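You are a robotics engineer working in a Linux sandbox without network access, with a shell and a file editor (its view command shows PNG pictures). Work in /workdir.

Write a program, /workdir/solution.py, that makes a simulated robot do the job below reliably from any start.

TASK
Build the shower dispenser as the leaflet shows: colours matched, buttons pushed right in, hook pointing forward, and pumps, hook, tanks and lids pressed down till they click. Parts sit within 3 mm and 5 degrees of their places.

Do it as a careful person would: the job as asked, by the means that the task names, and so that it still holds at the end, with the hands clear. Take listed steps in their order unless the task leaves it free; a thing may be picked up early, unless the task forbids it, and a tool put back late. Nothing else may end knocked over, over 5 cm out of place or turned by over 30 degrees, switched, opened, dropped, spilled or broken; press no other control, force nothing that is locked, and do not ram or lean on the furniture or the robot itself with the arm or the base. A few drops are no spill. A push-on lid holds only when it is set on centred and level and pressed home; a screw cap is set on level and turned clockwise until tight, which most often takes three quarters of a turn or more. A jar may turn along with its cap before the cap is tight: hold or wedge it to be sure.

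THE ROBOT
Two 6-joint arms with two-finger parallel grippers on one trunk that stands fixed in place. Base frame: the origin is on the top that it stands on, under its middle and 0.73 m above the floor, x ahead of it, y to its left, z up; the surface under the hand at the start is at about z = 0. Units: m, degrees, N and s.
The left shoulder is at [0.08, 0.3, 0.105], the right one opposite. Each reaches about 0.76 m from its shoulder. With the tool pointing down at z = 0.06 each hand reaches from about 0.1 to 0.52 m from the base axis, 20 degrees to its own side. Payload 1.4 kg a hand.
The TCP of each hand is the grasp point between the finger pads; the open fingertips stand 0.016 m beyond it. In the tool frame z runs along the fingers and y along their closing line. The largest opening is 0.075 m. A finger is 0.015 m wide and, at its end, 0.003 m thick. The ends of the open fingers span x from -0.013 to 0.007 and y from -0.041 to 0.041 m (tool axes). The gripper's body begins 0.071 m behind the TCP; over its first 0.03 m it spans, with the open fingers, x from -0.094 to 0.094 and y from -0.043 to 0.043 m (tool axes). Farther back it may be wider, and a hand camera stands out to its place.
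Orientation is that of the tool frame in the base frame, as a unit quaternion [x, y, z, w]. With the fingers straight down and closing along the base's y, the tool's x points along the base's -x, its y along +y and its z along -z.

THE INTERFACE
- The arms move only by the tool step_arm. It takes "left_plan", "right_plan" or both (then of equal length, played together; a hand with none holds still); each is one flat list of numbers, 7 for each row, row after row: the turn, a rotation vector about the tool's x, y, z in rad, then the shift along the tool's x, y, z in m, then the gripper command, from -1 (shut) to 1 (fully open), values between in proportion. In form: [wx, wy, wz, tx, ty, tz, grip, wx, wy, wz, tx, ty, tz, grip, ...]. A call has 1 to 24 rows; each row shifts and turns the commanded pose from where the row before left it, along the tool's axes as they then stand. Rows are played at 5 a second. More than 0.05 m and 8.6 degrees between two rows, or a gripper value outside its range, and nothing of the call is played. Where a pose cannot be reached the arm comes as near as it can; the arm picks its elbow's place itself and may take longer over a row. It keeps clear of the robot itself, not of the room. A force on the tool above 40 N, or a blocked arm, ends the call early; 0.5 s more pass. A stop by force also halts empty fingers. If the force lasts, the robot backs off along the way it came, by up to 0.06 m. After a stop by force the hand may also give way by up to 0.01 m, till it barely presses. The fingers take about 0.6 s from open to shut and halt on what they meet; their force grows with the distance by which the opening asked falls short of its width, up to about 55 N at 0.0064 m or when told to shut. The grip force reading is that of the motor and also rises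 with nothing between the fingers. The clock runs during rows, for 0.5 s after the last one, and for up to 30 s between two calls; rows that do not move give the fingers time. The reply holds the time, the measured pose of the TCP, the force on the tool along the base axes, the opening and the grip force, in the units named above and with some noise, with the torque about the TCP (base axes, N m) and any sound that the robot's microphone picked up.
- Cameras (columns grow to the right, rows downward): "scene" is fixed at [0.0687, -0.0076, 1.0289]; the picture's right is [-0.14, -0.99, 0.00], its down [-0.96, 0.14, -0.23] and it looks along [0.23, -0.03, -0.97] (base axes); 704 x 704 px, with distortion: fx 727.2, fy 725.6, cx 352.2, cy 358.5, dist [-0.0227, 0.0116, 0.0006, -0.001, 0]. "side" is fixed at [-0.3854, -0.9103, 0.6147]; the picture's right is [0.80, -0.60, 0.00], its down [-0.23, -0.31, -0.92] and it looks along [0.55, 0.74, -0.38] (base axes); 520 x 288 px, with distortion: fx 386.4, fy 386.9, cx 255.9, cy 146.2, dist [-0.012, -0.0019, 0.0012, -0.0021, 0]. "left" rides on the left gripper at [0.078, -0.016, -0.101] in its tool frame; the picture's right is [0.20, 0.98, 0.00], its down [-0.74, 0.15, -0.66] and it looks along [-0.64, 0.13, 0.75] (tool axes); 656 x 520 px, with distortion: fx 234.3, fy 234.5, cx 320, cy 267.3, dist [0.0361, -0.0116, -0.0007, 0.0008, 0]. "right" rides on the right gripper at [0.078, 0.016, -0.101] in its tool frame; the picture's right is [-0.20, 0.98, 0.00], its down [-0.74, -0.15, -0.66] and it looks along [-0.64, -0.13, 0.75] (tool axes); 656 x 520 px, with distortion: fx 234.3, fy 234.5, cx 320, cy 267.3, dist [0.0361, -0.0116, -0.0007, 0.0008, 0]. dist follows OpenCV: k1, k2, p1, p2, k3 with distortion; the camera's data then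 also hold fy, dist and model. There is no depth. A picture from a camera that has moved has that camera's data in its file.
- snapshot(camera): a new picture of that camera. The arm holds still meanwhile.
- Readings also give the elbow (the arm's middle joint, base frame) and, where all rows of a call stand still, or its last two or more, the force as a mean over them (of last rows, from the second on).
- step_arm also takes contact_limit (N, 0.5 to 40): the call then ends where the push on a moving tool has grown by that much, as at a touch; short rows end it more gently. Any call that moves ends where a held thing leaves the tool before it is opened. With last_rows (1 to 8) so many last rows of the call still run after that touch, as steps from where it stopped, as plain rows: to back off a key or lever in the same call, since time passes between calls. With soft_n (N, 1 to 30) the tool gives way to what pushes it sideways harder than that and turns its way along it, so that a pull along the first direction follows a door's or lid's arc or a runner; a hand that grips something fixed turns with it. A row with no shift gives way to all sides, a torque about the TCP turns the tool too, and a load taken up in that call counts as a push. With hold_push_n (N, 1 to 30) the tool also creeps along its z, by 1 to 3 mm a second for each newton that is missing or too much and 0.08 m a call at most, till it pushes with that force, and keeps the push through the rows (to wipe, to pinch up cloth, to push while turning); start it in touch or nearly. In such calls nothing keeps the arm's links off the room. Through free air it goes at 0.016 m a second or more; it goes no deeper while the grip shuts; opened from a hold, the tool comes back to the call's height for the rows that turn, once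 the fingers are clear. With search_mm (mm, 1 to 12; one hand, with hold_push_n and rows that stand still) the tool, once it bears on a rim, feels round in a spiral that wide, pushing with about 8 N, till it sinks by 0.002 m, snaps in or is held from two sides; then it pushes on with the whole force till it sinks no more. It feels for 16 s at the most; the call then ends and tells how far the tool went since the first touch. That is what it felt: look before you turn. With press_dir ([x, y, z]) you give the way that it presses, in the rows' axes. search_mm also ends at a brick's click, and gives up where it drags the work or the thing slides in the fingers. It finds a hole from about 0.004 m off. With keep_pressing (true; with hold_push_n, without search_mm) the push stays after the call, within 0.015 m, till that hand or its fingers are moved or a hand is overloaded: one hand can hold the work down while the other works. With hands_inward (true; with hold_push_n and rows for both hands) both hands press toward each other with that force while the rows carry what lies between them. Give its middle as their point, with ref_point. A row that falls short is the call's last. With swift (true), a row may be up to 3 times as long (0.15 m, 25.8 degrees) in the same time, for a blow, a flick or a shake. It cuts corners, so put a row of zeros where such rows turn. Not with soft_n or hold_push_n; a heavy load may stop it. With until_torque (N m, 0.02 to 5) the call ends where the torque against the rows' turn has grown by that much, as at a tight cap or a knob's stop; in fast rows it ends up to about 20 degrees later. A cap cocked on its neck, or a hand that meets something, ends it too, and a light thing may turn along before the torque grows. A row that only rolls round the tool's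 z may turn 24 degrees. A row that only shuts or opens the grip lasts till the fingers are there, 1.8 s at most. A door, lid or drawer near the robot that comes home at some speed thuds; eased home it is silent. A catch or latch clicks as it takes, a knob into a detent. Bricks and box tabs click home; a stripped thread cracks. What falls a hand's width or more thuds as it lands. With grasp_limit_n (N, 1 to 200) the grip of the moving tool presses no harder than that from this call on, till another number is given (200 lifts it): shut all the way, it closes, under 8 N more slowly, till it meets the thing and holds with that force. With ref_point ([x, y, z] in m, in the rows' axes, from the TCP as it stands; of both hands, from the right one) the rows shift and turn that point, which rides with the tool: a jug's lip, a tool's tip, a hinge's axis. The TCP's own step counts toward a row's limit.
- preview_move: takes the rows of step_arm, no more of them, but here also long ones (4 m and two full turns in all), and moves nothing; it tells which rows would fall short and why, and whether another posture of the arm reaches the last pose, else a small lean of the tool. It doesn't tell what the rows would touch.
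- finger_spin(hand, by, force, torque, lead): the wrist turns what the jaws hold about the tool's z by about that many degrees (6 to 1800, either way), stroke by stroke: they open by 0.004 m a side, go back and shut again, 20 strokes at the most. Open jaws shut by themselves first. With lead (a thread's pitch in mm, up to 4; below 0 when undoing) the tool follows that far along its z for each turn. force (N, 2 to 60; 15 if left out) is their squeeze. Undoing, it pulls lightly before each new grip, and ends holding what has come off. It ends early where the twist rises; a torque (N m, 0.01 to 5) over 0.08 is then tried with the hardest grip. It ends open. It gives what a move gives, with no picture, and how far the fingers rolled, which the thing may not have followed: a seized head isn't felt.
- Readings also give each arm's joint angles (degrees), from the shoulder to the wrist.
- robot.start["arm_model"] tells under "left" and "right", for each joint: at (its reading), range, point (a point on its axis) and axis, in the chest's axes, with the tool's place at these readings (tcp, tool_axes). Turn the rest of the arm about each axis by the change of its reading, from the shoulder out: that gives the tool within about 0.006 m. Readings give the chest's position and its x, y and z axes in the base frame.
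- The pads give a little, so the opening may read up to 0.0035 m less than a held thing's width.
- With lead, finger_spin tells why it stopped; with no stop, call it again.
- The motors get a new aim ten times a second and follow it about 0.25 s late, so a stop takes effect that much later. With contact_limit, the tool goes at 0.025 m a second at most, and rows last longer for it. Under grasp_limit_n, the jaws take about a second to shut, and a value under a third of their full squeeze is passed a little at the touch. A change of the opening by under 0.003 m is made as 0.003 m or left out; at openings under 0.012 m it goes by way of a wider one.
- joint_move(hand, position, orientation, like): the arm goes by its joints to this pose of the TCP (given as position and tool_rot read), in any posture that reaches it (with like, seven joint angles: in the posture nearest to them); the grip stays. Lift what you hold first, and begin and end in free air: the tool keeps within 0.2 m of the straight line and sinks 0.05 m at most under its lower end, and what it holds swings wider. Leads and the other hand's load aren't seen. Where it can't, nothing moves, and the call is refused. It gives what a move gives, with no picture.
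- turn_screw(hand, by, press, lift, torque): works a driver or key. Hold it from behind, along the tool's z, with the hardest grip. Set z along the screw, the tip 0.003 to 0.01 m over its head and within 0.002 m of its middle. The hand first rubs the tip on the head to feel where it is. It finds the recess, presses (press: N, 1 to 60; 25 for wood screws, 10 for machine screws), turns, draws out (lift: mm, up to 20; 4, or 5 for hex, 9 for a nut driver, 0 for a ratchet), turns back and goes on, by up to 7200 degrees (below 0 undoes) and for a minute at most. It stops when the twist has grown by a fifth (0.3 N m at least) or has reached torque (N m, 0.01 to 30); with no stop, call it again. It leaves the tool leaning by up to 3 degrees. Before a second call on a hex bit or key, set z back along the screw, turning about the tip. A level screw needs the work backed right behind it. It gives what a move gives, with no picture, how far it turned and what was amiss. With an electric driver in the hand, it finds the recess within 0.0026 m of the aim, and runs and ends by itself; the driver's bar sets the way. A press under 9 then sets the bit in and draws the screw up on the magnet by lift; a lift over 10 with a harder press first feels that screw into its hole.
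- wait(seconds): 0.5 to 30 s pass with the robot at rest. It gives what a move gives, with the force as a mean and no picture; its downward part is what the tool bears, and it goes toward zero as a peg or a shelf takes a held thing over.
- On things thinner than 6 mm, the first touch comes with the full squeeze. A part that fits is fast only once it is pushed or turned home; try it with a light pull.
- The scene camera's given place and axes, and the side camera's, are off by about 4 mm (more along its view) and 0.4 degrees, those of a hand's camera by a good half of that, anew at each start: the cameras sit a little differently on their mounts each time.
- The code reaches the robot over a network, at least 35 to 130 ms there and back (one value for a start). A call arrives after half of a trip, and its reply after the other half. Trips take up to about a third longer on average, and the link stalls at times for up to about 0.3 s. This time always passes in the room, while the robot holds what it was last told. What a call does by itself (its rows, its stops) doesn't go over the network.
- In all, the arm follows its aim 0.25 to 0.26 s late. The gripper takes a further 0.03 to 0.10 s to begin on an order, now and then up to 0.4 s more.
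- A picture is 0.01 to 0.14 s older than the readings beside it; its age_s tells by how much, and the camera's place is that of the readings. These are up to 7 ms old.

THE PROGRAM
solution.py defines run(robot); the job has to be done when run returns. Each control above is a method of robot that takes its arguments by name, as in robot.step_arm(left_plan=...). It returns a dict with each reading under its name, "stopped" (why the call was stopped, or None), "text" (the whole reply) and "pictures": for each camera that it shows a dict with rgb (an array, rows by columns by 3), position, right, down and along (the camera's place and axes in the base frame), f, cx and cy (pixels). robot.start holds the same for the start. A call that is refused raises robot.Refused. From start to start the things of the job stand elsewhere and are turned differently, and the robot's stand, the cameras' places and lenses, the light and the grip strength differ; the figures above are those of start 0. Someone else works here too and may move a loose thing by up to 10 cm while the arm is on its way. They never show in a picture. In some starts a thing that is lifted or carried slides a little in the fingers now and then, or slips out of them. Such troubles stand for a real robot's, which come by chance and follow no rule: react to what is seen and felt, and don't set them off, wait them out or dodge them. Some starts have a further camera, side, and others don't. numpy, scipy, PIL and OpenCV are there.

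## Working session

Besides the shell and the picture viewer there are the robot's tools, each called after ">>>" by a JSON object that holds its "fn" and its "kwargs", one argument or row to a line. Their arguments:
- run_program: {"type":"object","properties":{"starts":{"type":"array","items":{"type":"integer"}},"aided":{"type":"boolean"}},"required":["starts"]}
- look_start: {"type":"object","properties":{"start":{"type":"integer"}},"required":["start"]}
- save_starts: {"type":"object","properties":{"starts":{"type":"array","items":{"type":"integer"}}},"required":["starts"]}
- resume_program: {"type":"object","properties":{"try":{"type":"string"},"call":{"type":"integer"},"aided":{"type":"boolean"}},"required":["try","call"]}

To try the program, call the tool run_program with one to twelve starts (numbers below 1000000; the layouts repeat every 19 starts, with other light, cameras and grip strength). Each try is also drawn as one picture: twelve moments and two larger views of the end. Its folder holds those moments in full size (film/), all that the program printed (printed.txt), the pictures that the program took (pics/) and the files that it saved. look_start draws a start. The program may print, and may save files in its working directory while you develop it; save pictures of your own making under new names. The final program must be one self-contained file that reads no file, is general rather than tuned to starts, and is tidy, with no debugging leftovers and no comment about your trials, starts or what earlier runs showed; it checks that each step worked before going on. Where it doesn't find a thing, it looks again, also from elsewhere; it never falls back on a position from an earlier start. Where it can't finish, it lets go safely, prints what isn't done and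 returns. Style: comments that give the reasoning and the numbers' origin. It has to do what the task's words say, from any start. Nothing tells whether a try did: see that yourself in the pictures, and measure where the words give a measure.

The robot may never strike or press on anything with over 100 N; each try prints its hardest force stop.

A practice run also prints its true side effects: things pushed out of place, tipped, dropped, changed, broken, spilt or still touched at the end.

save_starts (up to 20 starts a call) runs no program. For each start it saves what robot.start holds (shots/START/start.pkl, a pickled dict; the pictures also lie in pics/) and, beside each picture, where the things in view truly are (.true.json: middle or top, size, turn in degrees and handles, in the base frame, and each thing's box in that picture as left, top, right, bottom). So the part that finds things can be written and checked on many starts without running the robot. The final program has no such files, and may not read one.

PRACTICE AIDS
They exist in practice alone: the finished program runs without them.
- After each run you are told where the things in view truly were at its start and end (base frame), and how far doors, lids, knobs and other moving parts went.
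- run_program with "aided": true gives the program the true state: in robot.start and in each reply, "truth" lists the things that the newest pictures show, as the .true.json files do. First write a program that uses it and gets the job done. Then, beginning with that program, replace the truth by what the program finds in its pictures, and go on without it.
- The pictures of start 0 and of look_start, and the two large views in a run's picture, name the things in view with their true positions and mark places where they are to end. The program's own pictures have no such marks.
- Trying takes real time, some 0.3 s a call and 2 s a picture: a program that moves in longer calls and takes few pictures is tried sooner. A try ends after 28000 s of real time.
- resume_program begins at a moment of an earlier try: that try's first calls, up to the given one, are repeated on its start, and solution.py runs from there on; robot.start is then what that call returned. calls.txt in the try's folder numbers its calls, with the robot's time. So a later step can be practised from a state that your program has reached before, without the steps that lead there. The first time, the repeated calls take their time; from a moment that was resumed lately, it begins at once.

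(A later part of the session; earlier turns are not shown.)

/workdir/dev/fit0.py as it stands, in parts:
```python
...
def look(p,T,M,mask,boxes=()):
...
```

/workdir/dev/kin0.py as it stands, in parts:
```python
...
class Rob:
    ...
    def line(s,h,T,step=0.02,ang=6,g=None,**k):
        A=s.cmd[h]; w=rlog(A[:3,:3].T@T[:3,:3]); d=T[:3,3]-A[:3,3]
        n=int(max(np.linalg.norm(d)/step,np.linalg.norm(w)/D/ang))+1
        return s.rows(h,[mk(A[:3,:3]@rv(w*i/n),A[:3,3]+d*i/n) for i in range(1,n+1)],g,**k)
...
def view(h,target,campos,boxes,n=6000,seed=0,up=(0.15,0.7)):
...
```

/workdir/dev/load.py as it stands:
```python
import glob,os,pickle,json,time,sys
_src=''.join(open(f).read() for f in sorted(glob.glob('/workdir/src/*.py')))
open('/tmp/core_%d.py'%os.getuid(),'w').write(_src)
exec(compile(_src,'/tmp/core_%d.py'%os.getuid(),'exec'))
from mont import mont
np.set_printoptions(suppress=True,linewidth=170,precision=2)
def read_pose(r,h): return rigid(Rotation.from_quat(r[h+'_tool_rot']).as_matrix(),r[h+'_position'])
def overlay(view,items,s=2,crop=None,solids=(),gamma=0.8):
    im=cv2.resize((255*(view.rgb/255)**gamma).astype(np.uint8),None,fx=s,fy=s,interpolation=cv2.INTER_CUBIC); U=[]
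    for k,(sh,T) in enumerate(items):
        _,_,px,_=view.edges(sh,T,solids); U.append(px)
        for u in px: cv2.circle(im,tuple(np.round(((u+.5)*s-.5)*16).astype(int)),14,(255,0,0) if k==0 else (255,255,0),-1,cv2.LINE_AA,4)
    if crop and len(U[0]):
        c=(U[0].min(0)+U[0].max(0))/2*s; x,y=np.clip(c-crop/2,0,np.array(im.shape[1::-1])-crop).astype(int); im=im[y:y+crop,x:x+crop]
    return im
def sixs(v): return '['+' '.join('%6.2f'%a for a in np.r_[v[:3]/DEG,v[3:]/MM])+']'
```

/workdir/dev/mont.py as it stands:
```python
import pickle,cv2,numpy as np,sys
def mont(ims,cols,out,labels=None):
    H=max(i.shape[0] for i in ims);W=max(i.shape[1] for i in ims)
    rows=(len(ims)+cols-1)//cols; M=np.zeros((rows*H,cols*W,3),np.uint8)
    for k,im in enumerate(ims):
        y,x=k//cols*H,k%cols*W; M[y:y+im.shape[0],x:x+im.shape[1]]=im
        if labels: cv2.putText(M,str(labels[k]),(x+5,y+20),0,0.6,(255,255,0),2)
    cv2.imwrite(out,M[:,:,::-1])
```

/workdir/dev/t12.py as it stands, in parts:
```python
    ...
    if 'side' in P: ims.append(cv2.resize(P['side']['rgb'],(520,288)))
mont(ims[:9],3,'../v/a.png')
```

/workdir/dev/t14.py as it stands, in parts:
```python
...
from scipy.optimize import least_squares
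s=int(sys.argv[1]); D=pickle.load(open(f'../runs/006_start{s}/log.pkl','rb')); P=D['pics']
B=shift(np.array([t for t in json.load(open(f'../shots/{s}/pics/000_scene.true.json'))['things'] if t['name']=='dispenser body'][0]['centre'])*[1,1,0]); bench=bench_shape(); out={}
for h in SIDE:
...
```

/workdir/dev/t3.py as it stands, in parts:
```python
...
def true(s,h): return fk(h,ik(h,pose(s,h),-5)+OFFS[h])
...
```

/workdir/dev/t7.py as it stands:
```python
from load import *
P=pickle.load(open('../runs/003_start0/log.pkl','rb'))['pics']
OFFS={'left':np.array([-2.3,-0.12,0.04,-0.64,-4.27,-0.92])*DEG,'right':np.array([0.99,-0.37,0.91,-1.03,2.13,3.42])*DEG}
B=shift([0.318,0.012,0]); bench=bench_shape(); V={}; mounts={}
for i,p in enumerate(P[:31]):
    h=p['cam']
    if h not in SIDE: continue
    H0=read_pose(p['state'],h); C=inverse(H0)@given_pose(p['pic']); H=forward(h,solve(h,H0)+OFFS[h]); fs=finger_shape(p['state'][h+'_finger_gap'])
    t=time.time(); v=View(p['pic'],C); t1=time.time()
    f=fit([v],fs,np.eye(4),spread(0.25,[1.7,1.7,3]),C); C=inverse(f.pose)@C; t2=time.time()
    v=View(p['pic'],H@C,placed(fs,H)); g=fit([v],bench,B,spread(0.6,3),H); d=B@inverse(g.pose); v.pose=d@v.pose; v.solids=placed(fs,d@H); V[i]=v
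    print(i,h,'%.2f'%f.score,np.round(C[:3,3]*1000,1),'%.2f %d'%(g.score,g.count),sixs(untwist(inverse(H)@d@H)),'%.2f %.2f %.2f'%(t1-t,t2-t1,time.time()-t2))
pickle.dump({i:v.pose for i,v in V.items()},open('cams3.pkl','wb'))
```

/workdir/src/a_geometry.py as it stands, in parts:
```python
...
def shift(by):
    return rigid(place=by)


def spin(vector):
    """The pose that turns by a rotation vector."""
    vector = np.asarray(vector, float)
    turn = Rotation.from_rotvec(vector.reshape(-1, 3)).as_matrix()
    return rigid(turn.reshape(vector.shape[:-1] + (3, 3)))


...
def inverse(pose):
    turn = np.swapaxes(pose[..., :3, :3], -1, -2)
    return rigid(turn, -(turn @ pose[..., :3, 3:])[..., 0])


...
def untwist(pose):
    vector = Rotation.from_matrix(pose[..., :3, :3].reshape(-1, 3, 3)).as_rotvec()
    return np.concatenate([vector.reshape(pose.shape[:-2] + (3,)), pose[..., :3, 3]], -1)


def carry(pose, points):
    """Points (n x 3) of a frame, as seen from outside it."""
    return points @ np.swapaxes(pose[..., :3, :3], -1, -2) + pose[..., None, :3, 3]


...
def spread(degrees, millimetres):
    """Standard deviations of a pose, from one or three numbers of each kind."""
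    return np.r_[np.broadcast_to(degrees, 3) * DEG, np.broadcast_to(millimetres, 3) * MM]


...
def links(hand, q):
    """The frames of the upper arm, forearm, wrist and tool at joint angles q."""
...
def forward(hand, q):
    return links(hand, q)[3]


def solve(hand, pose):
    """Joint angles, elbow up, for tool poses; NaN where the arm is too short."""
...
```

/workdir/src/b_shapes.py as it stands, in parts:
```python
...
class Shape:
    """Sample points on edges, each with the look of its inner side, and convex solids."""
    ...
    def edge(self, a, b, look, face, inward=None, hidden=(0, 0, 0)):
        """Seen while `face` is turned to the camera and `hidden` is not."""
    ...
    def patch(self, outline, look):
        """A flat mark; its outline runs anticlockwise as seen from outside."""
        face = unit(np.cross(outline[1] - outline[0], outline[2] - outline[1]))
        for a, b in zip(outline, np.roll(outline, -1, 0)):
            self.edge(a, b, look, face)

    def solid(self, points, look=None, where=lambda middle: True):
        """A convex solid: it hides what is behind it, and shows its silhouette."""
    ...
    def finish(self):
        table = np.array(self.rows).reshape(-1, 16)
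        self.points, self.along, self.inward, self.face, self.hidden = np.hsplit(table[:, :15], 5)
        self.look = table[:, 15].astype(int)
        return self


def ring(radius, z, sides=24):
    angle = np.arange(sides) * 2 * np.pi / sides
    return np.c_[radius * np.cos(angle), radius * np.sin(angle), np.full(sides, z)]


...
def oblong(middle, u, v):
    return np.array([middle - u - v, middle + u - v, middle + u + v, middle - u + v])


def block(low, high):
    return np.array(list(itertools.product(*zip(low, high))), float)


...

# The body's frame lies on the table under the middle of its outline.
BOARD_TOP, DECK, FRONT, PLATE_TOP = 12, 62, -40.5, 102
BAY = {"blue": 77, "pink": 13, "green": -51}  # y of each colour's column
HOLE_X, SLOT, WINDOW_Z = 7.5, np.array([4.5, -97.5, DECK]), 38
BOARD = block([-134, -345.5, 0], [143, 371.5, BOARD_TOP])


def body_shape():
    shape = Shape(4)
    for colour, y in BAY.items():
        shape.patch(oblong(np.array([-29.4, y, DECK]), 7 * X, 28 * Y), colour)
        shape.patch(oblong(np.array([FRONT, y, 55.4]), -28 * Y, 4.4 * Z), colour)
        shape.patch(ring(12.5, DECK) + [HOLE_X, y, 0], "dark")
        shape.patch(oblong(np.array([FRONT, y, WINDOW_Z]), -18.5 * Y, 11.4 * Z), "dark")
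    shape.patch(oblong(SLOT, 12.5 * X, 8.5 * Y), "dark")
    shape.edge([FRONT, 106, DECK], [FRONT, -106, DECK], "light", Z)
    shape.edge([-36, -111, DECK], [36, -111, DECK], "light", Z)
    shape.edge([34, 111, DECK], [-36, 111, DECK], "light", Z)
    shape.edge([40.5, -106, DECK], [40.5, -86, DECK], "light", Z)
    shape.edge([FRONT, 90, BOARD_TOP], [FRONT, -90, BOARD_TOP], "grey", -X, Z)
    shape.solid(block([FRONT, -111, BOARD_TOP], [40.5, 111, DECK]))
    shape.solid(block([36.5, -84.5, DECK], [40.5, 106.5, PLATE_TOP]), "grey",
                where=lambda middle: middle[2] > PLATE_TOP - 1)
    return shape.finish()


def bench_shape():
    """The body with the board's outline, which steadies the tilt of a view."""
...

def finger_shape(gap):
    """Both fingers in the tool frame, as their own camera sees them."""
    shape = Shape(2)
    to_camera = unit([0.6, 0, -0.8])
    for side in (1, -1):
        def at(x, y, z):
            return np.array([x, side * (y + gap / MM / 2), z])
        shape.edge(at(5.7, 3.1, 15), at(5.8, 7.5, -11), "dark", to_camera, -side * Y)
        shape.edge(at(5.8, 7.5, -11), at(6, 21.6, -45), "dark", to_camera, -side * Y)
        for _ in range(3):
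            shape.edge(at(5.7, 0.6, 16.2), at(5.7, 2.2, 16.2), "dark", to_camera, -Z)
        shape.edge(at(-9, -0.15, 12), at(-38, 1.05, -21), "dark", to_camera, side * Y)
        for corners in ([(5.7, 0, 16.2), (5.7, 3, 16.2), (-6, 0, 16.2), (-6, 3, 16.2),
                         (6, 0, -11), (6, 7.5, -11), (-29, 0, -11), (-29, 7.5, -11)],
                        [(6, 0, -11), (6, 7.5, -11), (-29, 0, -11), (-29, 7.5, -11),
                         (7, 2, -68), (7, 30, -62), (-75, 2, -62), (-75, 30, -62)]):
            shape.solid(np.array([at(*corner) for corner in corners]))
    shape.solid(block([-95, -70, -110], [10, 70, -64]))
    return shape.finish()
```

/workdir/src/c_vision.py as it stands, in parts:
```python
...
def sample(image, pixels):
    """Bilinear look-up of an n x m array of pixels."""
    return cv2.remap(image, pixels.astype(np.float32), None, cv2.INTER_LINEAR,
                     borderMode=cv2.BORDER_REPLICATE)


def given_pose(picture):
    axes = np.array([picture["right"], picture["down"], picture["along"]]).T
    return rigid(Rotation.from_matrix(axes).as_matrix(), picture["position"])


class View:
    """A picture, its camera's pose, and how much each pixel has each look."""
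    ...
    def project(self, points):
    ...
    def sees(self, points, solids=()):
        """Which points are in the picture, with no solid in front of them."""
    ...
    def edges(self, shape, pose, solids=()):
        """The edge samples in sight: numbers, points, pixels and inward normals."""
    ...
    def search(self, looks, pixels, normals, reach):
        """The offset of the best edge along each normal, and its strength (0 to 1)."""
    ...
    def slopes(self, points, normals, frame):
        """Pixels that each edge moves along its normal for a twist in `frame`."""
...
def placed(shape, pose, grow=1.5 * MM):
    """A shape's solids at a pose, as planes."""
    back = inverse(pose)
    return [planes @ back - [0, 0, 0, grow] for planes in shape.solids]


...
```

```bash
cd /workdir/dev; cat > t15.py <<'EOF'
from load import *
from scipy.optimize import least_squares
def torques(h,Q):
    def U(q):
        up,fo,wr,to=links(h,q)
        return 9.81*(1.4*carry(up,np.array([[0,0,0.13]]))[...,0,2]+1.0*carry(fo,np.array([[0,0,0.13]]))[...,0,2]+0.8*carry(wr,np.array([[0,0,0.06]]))[...,0,2]+0.7*carry(to,np.array([[-0.035,0,-0.1]]))[...,0,2])
    return -np.stack([(U(Q+1e-5*e)-U(Q))/1e-5 for e in np.eye(6)],-1)
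for s in (1,6,14):
  out=pickle.load(open(f'cal{s}.pkl','rb'))
  for h in SIDE:
    obs=out[h]; Q=np.array([o[0] for o in obs]); HT=np.array([o[1] for o in obs]); tau=torques(h,Q); lag=np.array([o[4] for o in obs])-Q
    W=np.array([np.linalg.cholesky(np.linalg.inv(np.linalg.inv(o[2]+np.diag(spread(2,10)**-2.))*4+np.diag(spread(0.08,0.3)**2))).T for o in obs])
    def model(p,on):
        p=p.reshape(-1,6)*on[:,None]
        q=Q+p[0]+p[2]*tau+p[3]*np.tanh(tau/0.15)+p[4]*np.tanh(lag/(0.2*DEG))+p[5]*np.sin(Q)+p[6]*np.cos(Q)
        return shift(p[1,:3]*0.2)@forward(h,q)@spin(p[1,3:]*0.1)
    print(s,h)
    for name,on in (('off',[1,1,0,0,0,0,0]),('flex',[1,1,1,0,0,0,0]),('flex+gback',[1,1,1,1,0,0,0]),('flex+lag',[1,1,1,0,1,0,0]),('sin',[1,1,0,0,0,1,1]),('all',[1,1,1,1,1,1,1])):
        on=np.array(on,float)
        r=least_squares(lambda p:np.r_[(W@untwist(inverse(model(p,on))@HT)[...,None]).ravel(),p/(3*DEG)],np.zeros(42),loss='soft_l1')
        e=untwist(inverse(model(r.x,on))@HT); print('  %-11s'%name,'%5.0f'%r.cost,sixs(np.sqrt((e**2).mean(0))),*[np.round(r.x.reshape(-1,6)[k]/DEG,2) for k in (2,3,4) if on[k] and name!='all'])
        if name=='all': print(r.x.reshape(-1,6)/DEG)
EOF
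python3 t15.py
```

```text
1 left
  off           277 [  0.30   0.45   0.29   1.44   1.14   0.81]
  flex          240 [  0.32   0.43   0.27   1.35   0.92   0.70] [-0.    0.05  0.42  0.16  0.65  1.41]
  flex+gback    239 [  0.31   0.43   0.27   1.33   0.92   0.72] [ 0.    0.06  0.45  0.08  0.12 -0.04] [-0.    0.06 -1.52  0.23  0.14  0.29]
  flex+lag      193 [  0.29   0.39   0.24   1.17   0.85   0.61] [-0.    0.07  0.48  0.19  0.92  0.12] [-0.14 -0.05 -0.01  0.01  0.02 -0.07]
  sin           222 [  0.29   0.41   0.22   1.39   0.89   0.68]
  all           166 [  0.25   0.34   0.20   1.15   0.81   0.58]
[[ 1.78  0.13 -1.48 -3.64 -1.44 -7.3 ]
 [-6.46 -0.58 -0.51  0.51 -0.84  6.44]
 [-0.   -0.13  0.51 -0.6  -2.35  0.03]
 [ 0.    0.13 -1.48  0.47  0.43  0.72]
 [-0.19 -0.06 -0.01  0.01 -0.06 -0.03]
 [ 1.6   1.78 -0.1  -0.76 -0.37 -0.05]
 [-0.41  0.19  0.24  0.47 -0.15  0.16]]
1 right
  off           192 [  0.20   0.26   0.21   1.11   0.76   0.79]
  flex          165 [  0.20   0.28   0.20   1.05   0.66   0.65] [-0.    0.03  0.13  0.17  0.61  0.36]
  flex+gback    164 [  0.20   0.28   0.20   1.05   0.65   0.66] [-0.    0.03  0.14  0.15 -0.11 -0.03] [ 0.   -0.08 -0.36  0.03  0.21  0.05]
  flex+lag      112 [  0.19   0.27   0.17   0.99   0.43   0.53] [ 0.    0.03  0.18  0.18  0.62 -0.13] [-0.2  -0.   -0.01 -0.01 -0.08 -0.05]
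  sin           161 [  0.22   0.28   0.18   1.04   0.65   0.66]
  all           100 [  0.19   0.25   0.15   0.94   0.40   0.50]
[[ 0.17  0.63 -1.55 -2.46  0.34  0.57]
 [-4.53 -0.4   0.41 -0.82 -2.08 -3.46]
 [ 0.   -0.11  0.38 -0.17 -1.64 -0.04]
 [-0.    0.63 -1.55  0.15  0.25 -0.16]
 [-0.21 -0.01 -0.02 -0.01 -0.07 -0.04]
 [-0.35  1.16  0.62 -0.65 -0.6  -0.06]
 [-0.22 -0.45 -0.14 -0.31 -0.22  0.  ]]
6 left
  off           196 [  0.29   0.28   0.23   1.02   0.82   0.72]
  flex          133 [  0.28   0.26   0.20   0.90   0.65   0.61] [-0.    0.02  0.15  0.34  0.6   0.44]
  flex+gback    128 [  0.25   0.25   0.20   0.88   0.67   0.61] [ 0.    0.02  0.16  0.23  0.42 -0.07] [ 0.    0.   -0.03  0.22  0.03  0.09]
  flex+lag      107 [  0.28   0.26   0.18   0.74   0.56   0.53] [ 0.    0.02  0.19  0.29  0.69 -1.  ] [-0.14 -0.04 -0.01 -0.02 -0.01 -0.05]
  sin           137 [  0.30   0.27   0.20   0.90   0.67   0.63]
  all            95 [  0.23   0.26   0.17   0.74   0.57   0.52]
[[-0.09 -1.21  0.75 -0.4  -0.14 -2.03]
 [ 0.3   0.62  1.98  0.26 -1.42  1.46]
 [-0.    0.19 -0.01  0.77  0.01 -0.07]
 [ 0.    0.05  0.75  0.25  0.15 -0.28]
 [-0.15 -0.04 -0.01 -0.02 -0.01 -0.03]
 [ 0.09 -1.09  0.02 -0.56  0.05 -0.06]
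 [ 0.14  0.13 -0.22 -1.1  -0.26  0.05]]
6 right
  off           235 [  0.23   0.36   0.25   1.28   0.82   0.68]
  flex          204 [  0.20   0.37   0.24   1.22   0.74   0.61] [-0.   -0.   -0.02  0.38  0.85 -0.16]
  flex+gback    203 [  0.21   0.36   0.24   1.21   0.74   0.61] [-0.   -0.   -0.06  0.4   0.14 -0.07] [ 0.    0.22  0.21  0.04  0.19 -0.01]
  flex+lag      143 [  0.20   0.35   0.20   0.91   0.45   0.59] [-0.    0.    0.15  0.26  0.9   0.15] [-0.17 -0.04 -0.02 -0.01 -0.06  0.  ]
  sin           196 [  0.20   0.35   0.23   1.12   0.76   0.61]
  all           135 [  0.19   0.34   0.20   0.86   0.46   0.57]
[[-0.18  0.39  0.31 -1.15  0.53 -0.72]
 [-1.17  0.12  0.68  1.1   0.06 -6.98]
 [ 0.    0.1  -0.01  0.55  1.3  -0.03]
 [-0.    0.39  0.31  0.05 -0.26 -0.2 ]
 [-0.17 -0.04 -0.03 -0.02 -0.05  0.01]
 [ 0.2  -0.79 -0.4   0.37 -0.24 -0.08]
 [-0.07 -0.75 -0.03 -0.11  0.34 -0.09]]
14 left
  off           263 [  0.34   0.45   0.32   1.33   1.03   0.65]
  flex          238 [  0.34   0.43   0.32   1.38   0.85   0.66] [0.   0.03 0.31 0.05 0.1  1.43]
  flex+gback    214 [  0.33   0.38   0.31   1.44   0.78   0.68] [-0.    0.03  0.29 -0.06 -3.14  0.1 ] [-0.    0.11 -0.48  0.3   0.78  0.4 ]
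  flex+lag      209 [  0.36   0.46   0.28   1.22   0.78   0.55] [-0.    0.03  0.33 -0.04  0.33  1.02] [-0.19 -0.05 -0.03 -0.02 -0.06 -0.04]
  sin           226 [  0.34   0.44   0.31   1.37   0.93   0.60]
  all           172 [  0.30   0.39   0.26   1.34   0.73   0.46]
[[ 1.5   1.55 -0.28 -0.21 -0.92  0.39]
 [ 0.07 -0.16  1.06  1.28 -0.98  2.8 ]
 [ 0.   -0.02  0.21  0.47 -2.99  0.1 ]
 [-0.    0.22 -0.28  0.2   0.62  0.1 ]
 [-0.22 -0.04 -0.02 -0.03 -0.12 -0.03]
 [ 1.31  0.7   0.22 -0.04 -0.14 -0.05]
 [-1.01 -1.26 -0.07 -0.73 -0.21  0.01]]
14 right
  off           196 [  0.21   0.24   0.26   0.92   0.90   0.55]
  flex          161 [  0.22   0.23   0.23   0.88   0.71   0.55] [0.   0.02 0.02 0.44 0.35 1.  ]
  flex+gback    159 [  0.22   0.22   0.23   0.87   0.71   0.55] [-0.    0.02  0.01  0.44 -0.54  0.04] [ 0.    0.13 -0.16  0.01  0.22  0.17]
  flex+lag      116 [  0.20   0.26   0.20   0.73   0.48   0.44] [-0.    0.02  0.13  0.31  0.77  0.82] [-0.15 -0.06 -0.01  0.    0.   -0.04]
  sin           159 [  0.22   0.23   0.22   0.86   0.74   0.57]
  all           107 [  0.19   0.24   0.19   0.71   0.46   0.43]
[[-0.58  0.45 -0.14 -0.15  0.73 -2.32]
 [ 0.84  0.32  1.05  0.55 -1.13 -1.93]
 [-0.   -0.05  0.21  0.83 -0.71  0.05]
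 [-0.    0.45 -0.14 -0.    0.26 -0.01]
 [-0.15 -0.06 -0.01 -0.   -0.   -0.05]
 [ 0.41  0.3  -0.31  0.48 -0.21 -0.02]
 [ 0.48  0.06  0.11 -0.52  0.05 -0.05]]
```

```bash
cd /workdir/dev; cat > t16.py <<'EOF'
from load import *
par=dict(sx=-29.4,sw=7,sl=28,lz=55.4,lh=4.4,ll=28,hx=7.5,hr=12.5,wz=38,wh=11.4,ww=18.5,slx=4.5,sly=-97.5,slw=12.5,slh=8.5,F=-40.5,y0=-111,y1=111,back=40.5,fz=12,px0=36.5,px1=40.5,py0=-84.5,py1=106.5,pz=102,bx0=-134,bx1=143,by0=-345.5,by1=371.5,bz=12,FL=-40.5)
def mk(p):
    g=type('P',(),p); shape=Shape(4.013)
    for colour,y in BAY.items():
        shape.patch(oblong(np.array([g.sx,y,DECK]),g.sw*X,g.sl*Y),colour)
        shape.patch(oblong(np.array([g.FL,y,g.lz]),-g.ll*Y,g.lh*Z),colour)
        shape.patch(ring(g.hr,DECK)+[g.hx,y,0],'dark')
        shape.patch(oblong(np.array([g.FL,y,g.wz]),-g.ww*Y,g.wh*Z),'dark')
    shape.patch(oblong(np.array([g.slx,g.sly,DECK]),g.slw*X,g.slh*Y),'dark')
    shape.edge([g.F,106,DECK],[g.F,-106,DECK],'light',Z)
    shape.edge([-36,g.y0,DECK],[36,g.y0,DECK],'light',Z)
    shape.edge([34,g.y1,DECK],[-36,g.y1,DECK],'light',Z)
    shape.edge([g.back,-106,DECK],[g.back,-86,DECK],'light',Z)
    shape.edge([g.FL,90,g.fz],[g.FL,-90,g.fz],'grey',-X,Z)
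    shape.solid(block([FRONT+0.8,-110,BOARD_TOP],[40,110,DECK-0.2]))
    shape.solid(block([37,-84,DECK],[40,106,101]))
    shape.edge([g.px1,g.py0,g.pz],[g.px1,g.py1,g.pz],'grey',Z)
    shape.edge([g.px0,g.py1,g.pz-2],[g.px0,g.py1,DECK+10],'grey',-X,-Y)
    shape.edge([g.px0,g.py0,g.pz-2],[g.px0,g.py0,DECK+10],'grey',-X,Y)
    shape.spacing=12.013
    shape.patch(block([g.bx0,g.by0,0],[g.bx1,g.by1,g.bz])[[1,5,7,3]],'brown')
    return shape.finish()
V=[]
for s in (1,6,14):
    P=pickle.load(open(f'../runs/006_start{s}/log.pkl','rb'))['pics']; out=pickle.load(open(f'cal{s}.pkl','rb'))
    B=shift(np.array([t for t in json.load(open(f'../shots/{s}/pics/000_scene.true.json'))['things'] if t['name']=='dispenser body'][0]['centre'])*[1,1,0]); fs=finger_shape(0.0751)
    for h in SIDE:
        ps=[p for p in P if p['cam']==h]; C=inverse(read_pose(ps[0]['state'],h))@given_pose(ps[0]['pic'])
        for p,o in list(zip(ps,out[h]))[::2]:
            if p['tag']=='cal': V.append(View(p['pic'],inverse(B)@o[1]@C,placed(fs,inverse(B)@o[1],4*MM)))
print(len(V)); I=np.eye(4); keys=list(par)
for it in range(4):
    sh=mk(par); per=[mk({**par,k:par[k]+1e-3}) for k in keys]; A=np.eye(len(keys))*1.0; b=np.zeros(len(keys)); S=[]; hit=np.zeros(len(sh.points)); cnt=hit+1e-9
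    for v in V:
        for sg in ([spread(0.5,4)] if it==0 else [])+[spread(0.3,1)]:
            f=fit([v],sh,I,sg,v.pose); v.pose=inverse(f.pose)@v.pose
        S.append(f.score)
        idx,pts,px,n=v.edges(sh,I); off,st=v.search(sh.look[idx],px,n,3); w=st/(1+(off/0.8)**2)
        hit[idx]+=st*np.exp(-0.5*(off/0.8)**2); cnt[idx]+=1
        Jp=v.slopes(pts,n,I); J=np.stack([((v.project(s2.points[idx])-px)*n).sum(1)/1e-3 for s2 in per],1)
        H=np.linalg.inv(Jp.T@(w[:,None]*Jp)+np.eye(6)); K=J.T@(w[:,None]*Jp)
        A+=J.T@(w[:,None]*J)-K@H@K.T; b+=J.T@(w*off)-K@H@(Jp.T@(w*off))
    A[keys.index('hx'),keys.index('hx')]+=1e6
    d=np.linalg.solve(A,b)*1.3
    for k,x in zip(keys,d): par[k]+=x
    print('%.3f'%np.mean(S),{k:round(float(x),2) for k,x in par.items()})
for k,s2 in zip(keys,per):
    m=abs(s2.points-sh.points).sum(1)>0; print(k,'%.2f'%(hit[m].sum()/cnt[m].sum()),end='; ')
mont([overlay(v,[(sh,I)],2,700) for v in V[3::14]],3,'../v/a.png')
EOF
python3 t16.py
```

```text
84
0.725 {'sx': -29.5, 'sw': 6.72, 'sl': 27.72, 'lz': 55.18, 'lh': 4.35, 'll': 27.86, 'hx': 7.5, 'hr': 12.3, 'wz': 37.75, 'wh': 10.98, 'ww': 18.37, 'slx': 4.41, 'sly': -97.41, 'slw': 12.29, 'slh': 8.33, 'F': -40.8, 'y0': -111.13, 'y1': 111.11, 'back': 40.63, 'fz': 12.48, 'px0': 36.76, 'px1': 40.4, 'py0': -85.04, 'py1': 106.82, 'pz': 101.62, 'bx0': -133.32, 'bx1': 142.41, 'by0': -345.66, 'by1': 371.25, 'bz': 11.14, 'FL': -40.48}
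0.767 {'sx': -29.48, 'sw': 6.77, 'sl': 27.76, 'lz': 55.19, 'lh': 4.36, 'll': 27.87, 'hx': 7.5, 'hr': 12.33, 'wz': 37.78, 'wh': 11.01, 'ww': 18.37, 'slx': 4.41, 'sly': -97.42, 'slw': 12.32, 'slh': 8.35, 'F': -40.75, 'y0': -111.11, 'y1': 111.1, 'back': 40.6, 'fz': 12.44, 'px0': 37.07, 'px1': 40.48, 'py0': -85.26, 'py1': 107.05, 'pz': 101.61, 'bx0': -133.35, 'bx1': 142.32, 'by0': -345.3, 'by1': 371.22, 'bz': 11.3, 'FL': -40.47}
0.768 {'sx': -29.48, 'sw': 6.76, 'sl': 27.75, 'lz': 55.18, 'lh': 4.36, 'll': 27.87, 'hx': 7.5, 'hr': 12.33, 'wz': 37.78, 'wh': 11.01, 'ww': 18.38, 'slx': 4.41, 'sly': -97.42, 'slw': 12.32, 'slh': 8.35, 'F': -40.76, 'y0': -111.11, 'y1': 111.1, 'back': 40.61, 'fz': 12.43, 'px0': 37.17, 'px1': 40.47, 'py0': -85.34, 'py1': 107.11, 'pz': 101.59, 'bx0': -133.34, 'bx1': 142.3, 'by0': -345.25, 'by1': 371.2, 'bz': 11.29, 'FL': -40.47}
0.768 {'sx': -29.48, 'sw': 6.76, 'sl': 27.75, 'lz': 55.19, 'lh': 4.36, 'll': 27.87, 'hx': 7.5, 'hr': 12.33, 'wz': 37.78, 'wh': 11.01, 'ww': 18.37, 'slx': 4.41, 'sly': -97.42, 'slw': 12.32, 'slh': 8.35, 'F': -40.76, 'y0': -111.11, 'y1': 111.1, 'back': 40.61, 'fz': 12.44, 'px0': 37.21, 'px1': 40.48, 'py0': -85.37, 'py1': 107.11, 'pz': 101.59, 'bx0': -133.35, 'bx1': 142.29, 'by0': -345.27, 'by1': 371.21, 'bz': 11.3, 'FL': -40.47}
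sx 0.94; sw 0.94; sl 0.94; lz 0.25; lh 0.25; ll 0.25; hx 0.95; hr 0.95; wz 0.80; wh 0.80; ww 0.81; slx 0.92; sly 0.92; slw 0.92; slh 0.92; F 0.95; y0 0.79; y1 0.94; back 0.87; fz 0.31; px0 0.50; px1 0.66; py0 0.64; py1 0.64; pz 0.63; bx0 0.61; bx1 0.44; by0 0.54; by1 0.52; bz 0.52; FL 0.47; 
```

View /workdir/v/a.png

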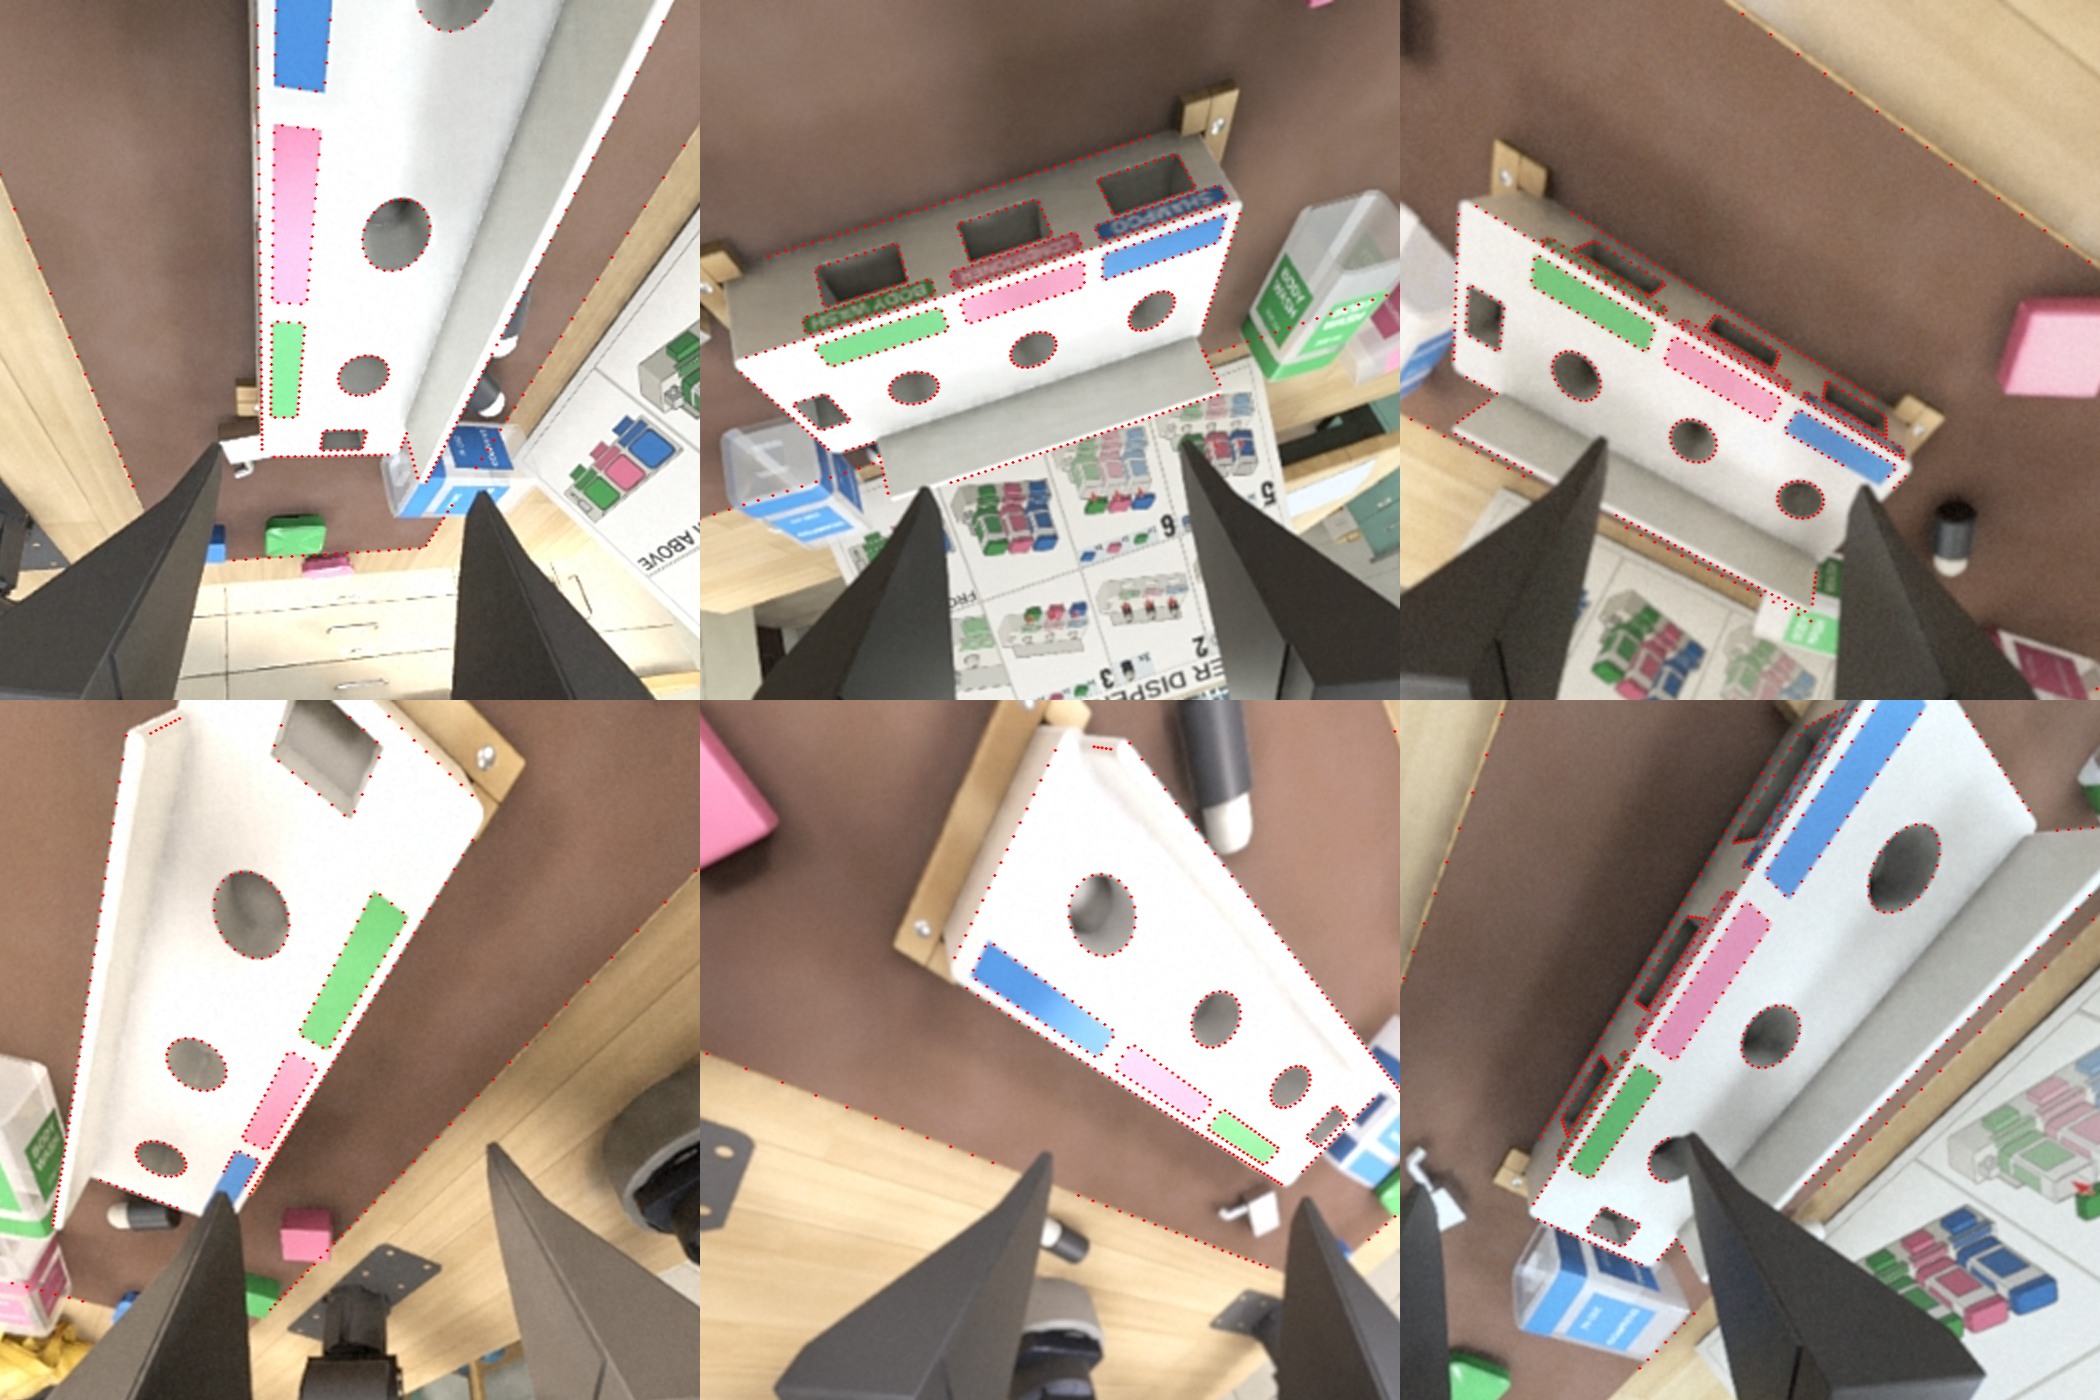

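```bash
cd /workdir; python3 - <<'EOF'
s=open('src/b_shapes.py').read()
a=s.index("# The body's frame"); b=s.index('def finger_shape')
new='''# The body's frame lies on the table under the middle of its outline.
BOARD_TOP, DECK, FRONT, PLATE_TOP = 12, 62, -40.5, 102
BAY = {"blue": 77, "pink": 13, "green": -51}  # y of each colour's column
HOLE_X, SLOT, WINDOW_Z = 7.5, np.array([4.5, -97.5, DECK]), 37.8


def body_shape():
    shape = Shape(4)
    for colour, y in BAY.items():
        shape.patch(oblong(np.array([-29.5, y, DECK]), 6.8 * X, 27.8 * Y), colour)
        shape.patch(ring(12.35, DECK) + [HOLE_X, y, 0], "dark")
        shape.patch(oblong(np.array([FRONT, y, WINDOW_Z]), -18.4 * Y, 11.1 * Z), "dark")
    shape.patch(oblong(SLOT, 12.3 * X, 8.35 * Y), "dark")
    shape.edge([-40.7, 106, DECK], [-40.7, -106, DECK], "light", Z)
    shape.edge([-36, -111.1, DECK], [36, -111.1, DECK], "light", Z)
    shape.edge([34, 111.1, DECK], [-36, 111.1, DECK], "light", Z)
    shape.edge([40.6, -106, DECK], [40.6, -86, DECK], "light", Z)
    shape.edge([40.5, -85, 101.6], [40.5, 107, 101.6], "grey", Z)
    shape.solid(block([FRONT, -111, BOARD_TOP], [40.5, 111, DECK]))
    shape.solid(block([36.5, -85, DECK], [40.5, 107, 101.6]))
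    # The board's outline, far out, steadies the tilt of a view.
    shape.spacing = 12
    shape.patch(block([-133.4, -345.3, 0], [142.3, 371.2, 11.4])[[1, 5, 7, 3]], "brown")
    return shape.finish()


'''
open('src/b_shapes.py','w').write(s[:a]+new+s[b:])
EOF
cd dev; sed -i 's/bench_shape/body_shape/' t14.py t7.py; cat > t17.py <<'EOF'
from load import *
# rectify the leaflet from hand views of start 1 (foot x = 0.592-0.0965, y centre -0.025)
s=1; P=pickle.load(open(f'../runs/006_start{s}/log.pkl','rb'))['pics']; out=pickle.load(open(f'cal{s}.pkl','rb'))
V=[]
for h in SIDE:
    ps=[p for p in P if p['cam']==h]; C=inverse(read_pose(ps[0]['state'],h))@given_pose(ps[0]['pic'])
    for p,o in zip(ps,out[h]):
        if p['tag']=='cal': V.append(View(p['pic'],o[1]@C,placed(finger_shape(0.075),o[1],4*MM)))
lean=float(sys.argv[1])*DEG; foot=float(sys.argv[2])
a,b=np.meshgrid(np.arange(230,-231,-1.),np.arange(320,-11,-1.))
G=np.stack([foot+b*MM*np.sin(lean),-0.025+a*MM,b*MM*np.cos(lean)],-1)
V.sort(key=lambda v:-v.sees(G[::20,::20].reshape(-1,3)).mean())
p=P[0]['pic']; sv=View(p,given_pose(p)); B=shift([0.318,-0.038,0]); f=fit([sv],body_shape(),B,spread(0.4,6),sv.pose); sv.pose=B@inverse(f.pose)@sv.pose; print(f.score)
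ims=[]
for v in V[:16:2]+[sv]:
    im=sample(v.rgb,v.project(G)).astype(np.uint8)
    for k in range(0,301,50): cv2.line(im,(0,320-k),(12,320-k),(255,0,0),1)
    for k in range(-200,201,50): cv2.line(im,(230-k,0),(230-k,12),(255,0,0),1)
    ims.append(im)
mont(ims,3,'../v/a.png')
EOF
python3 t17.py 20 0.4965
```

```text
0.8934955321091281
```

View /workdir/v/a.png

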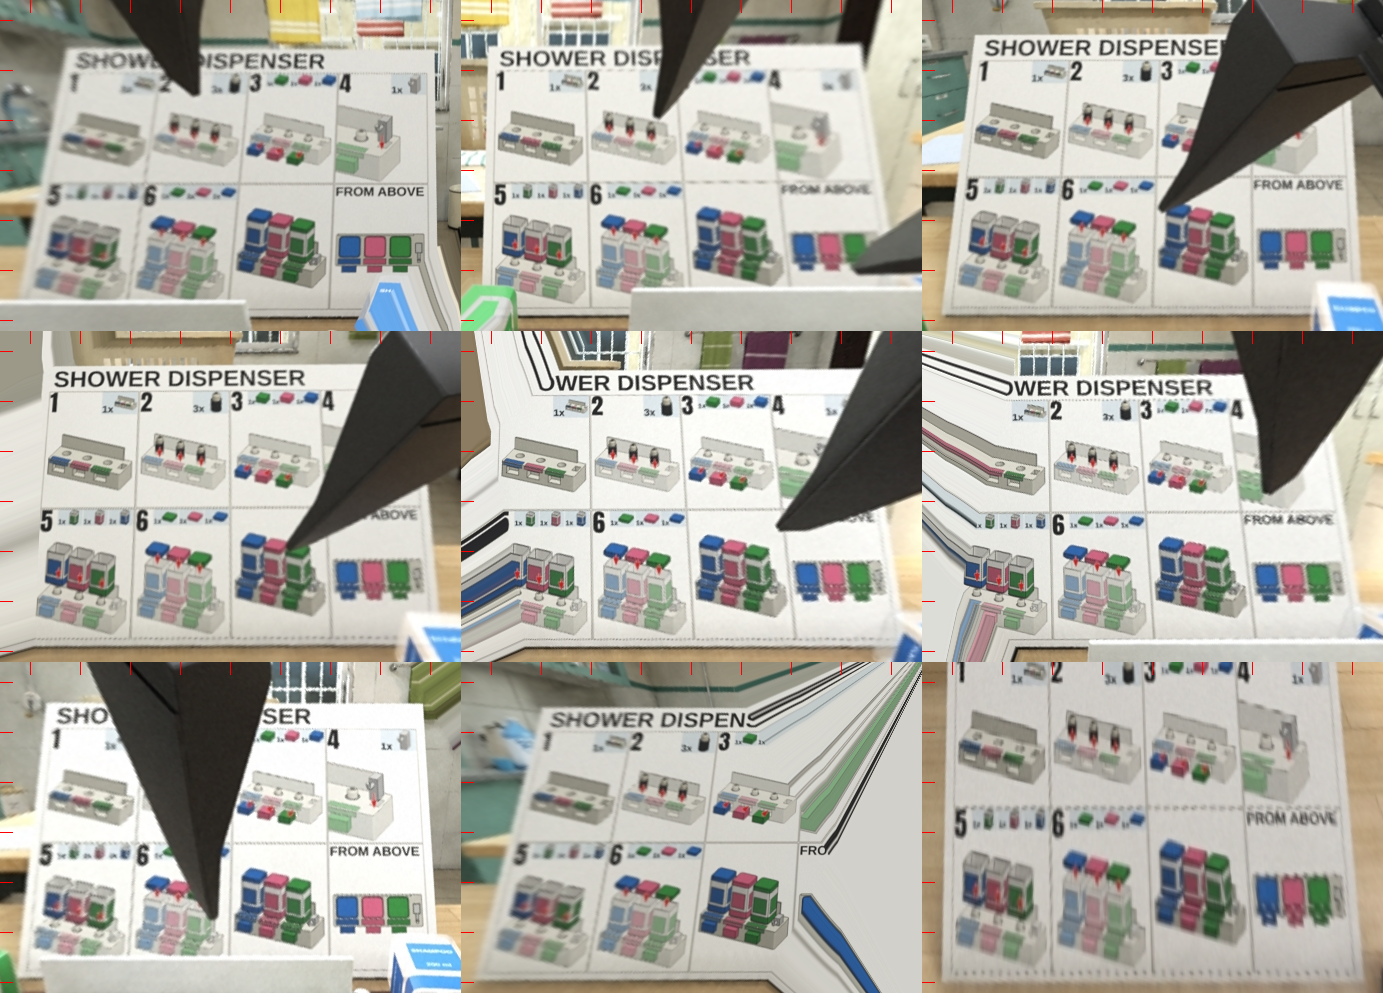

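```bash
cd /workdir/dev; python3 t17.py 30 0.4965; python3 - <<'EOF'
import cv2
im=cv2.imread('../v/a.png'); a=im[331:662,0:461]; b=im[662:,922:]; c=im[:331,922:]
import numpy as np
cv2.imwrite('../v/b.png',np.hstack([cv2.resize(x,None,fx=2,fy=2,interpolation=cv2.INTER_CUBIC) for x in (c,b)]))
EOF
```

```text
0.8934955321091281
```

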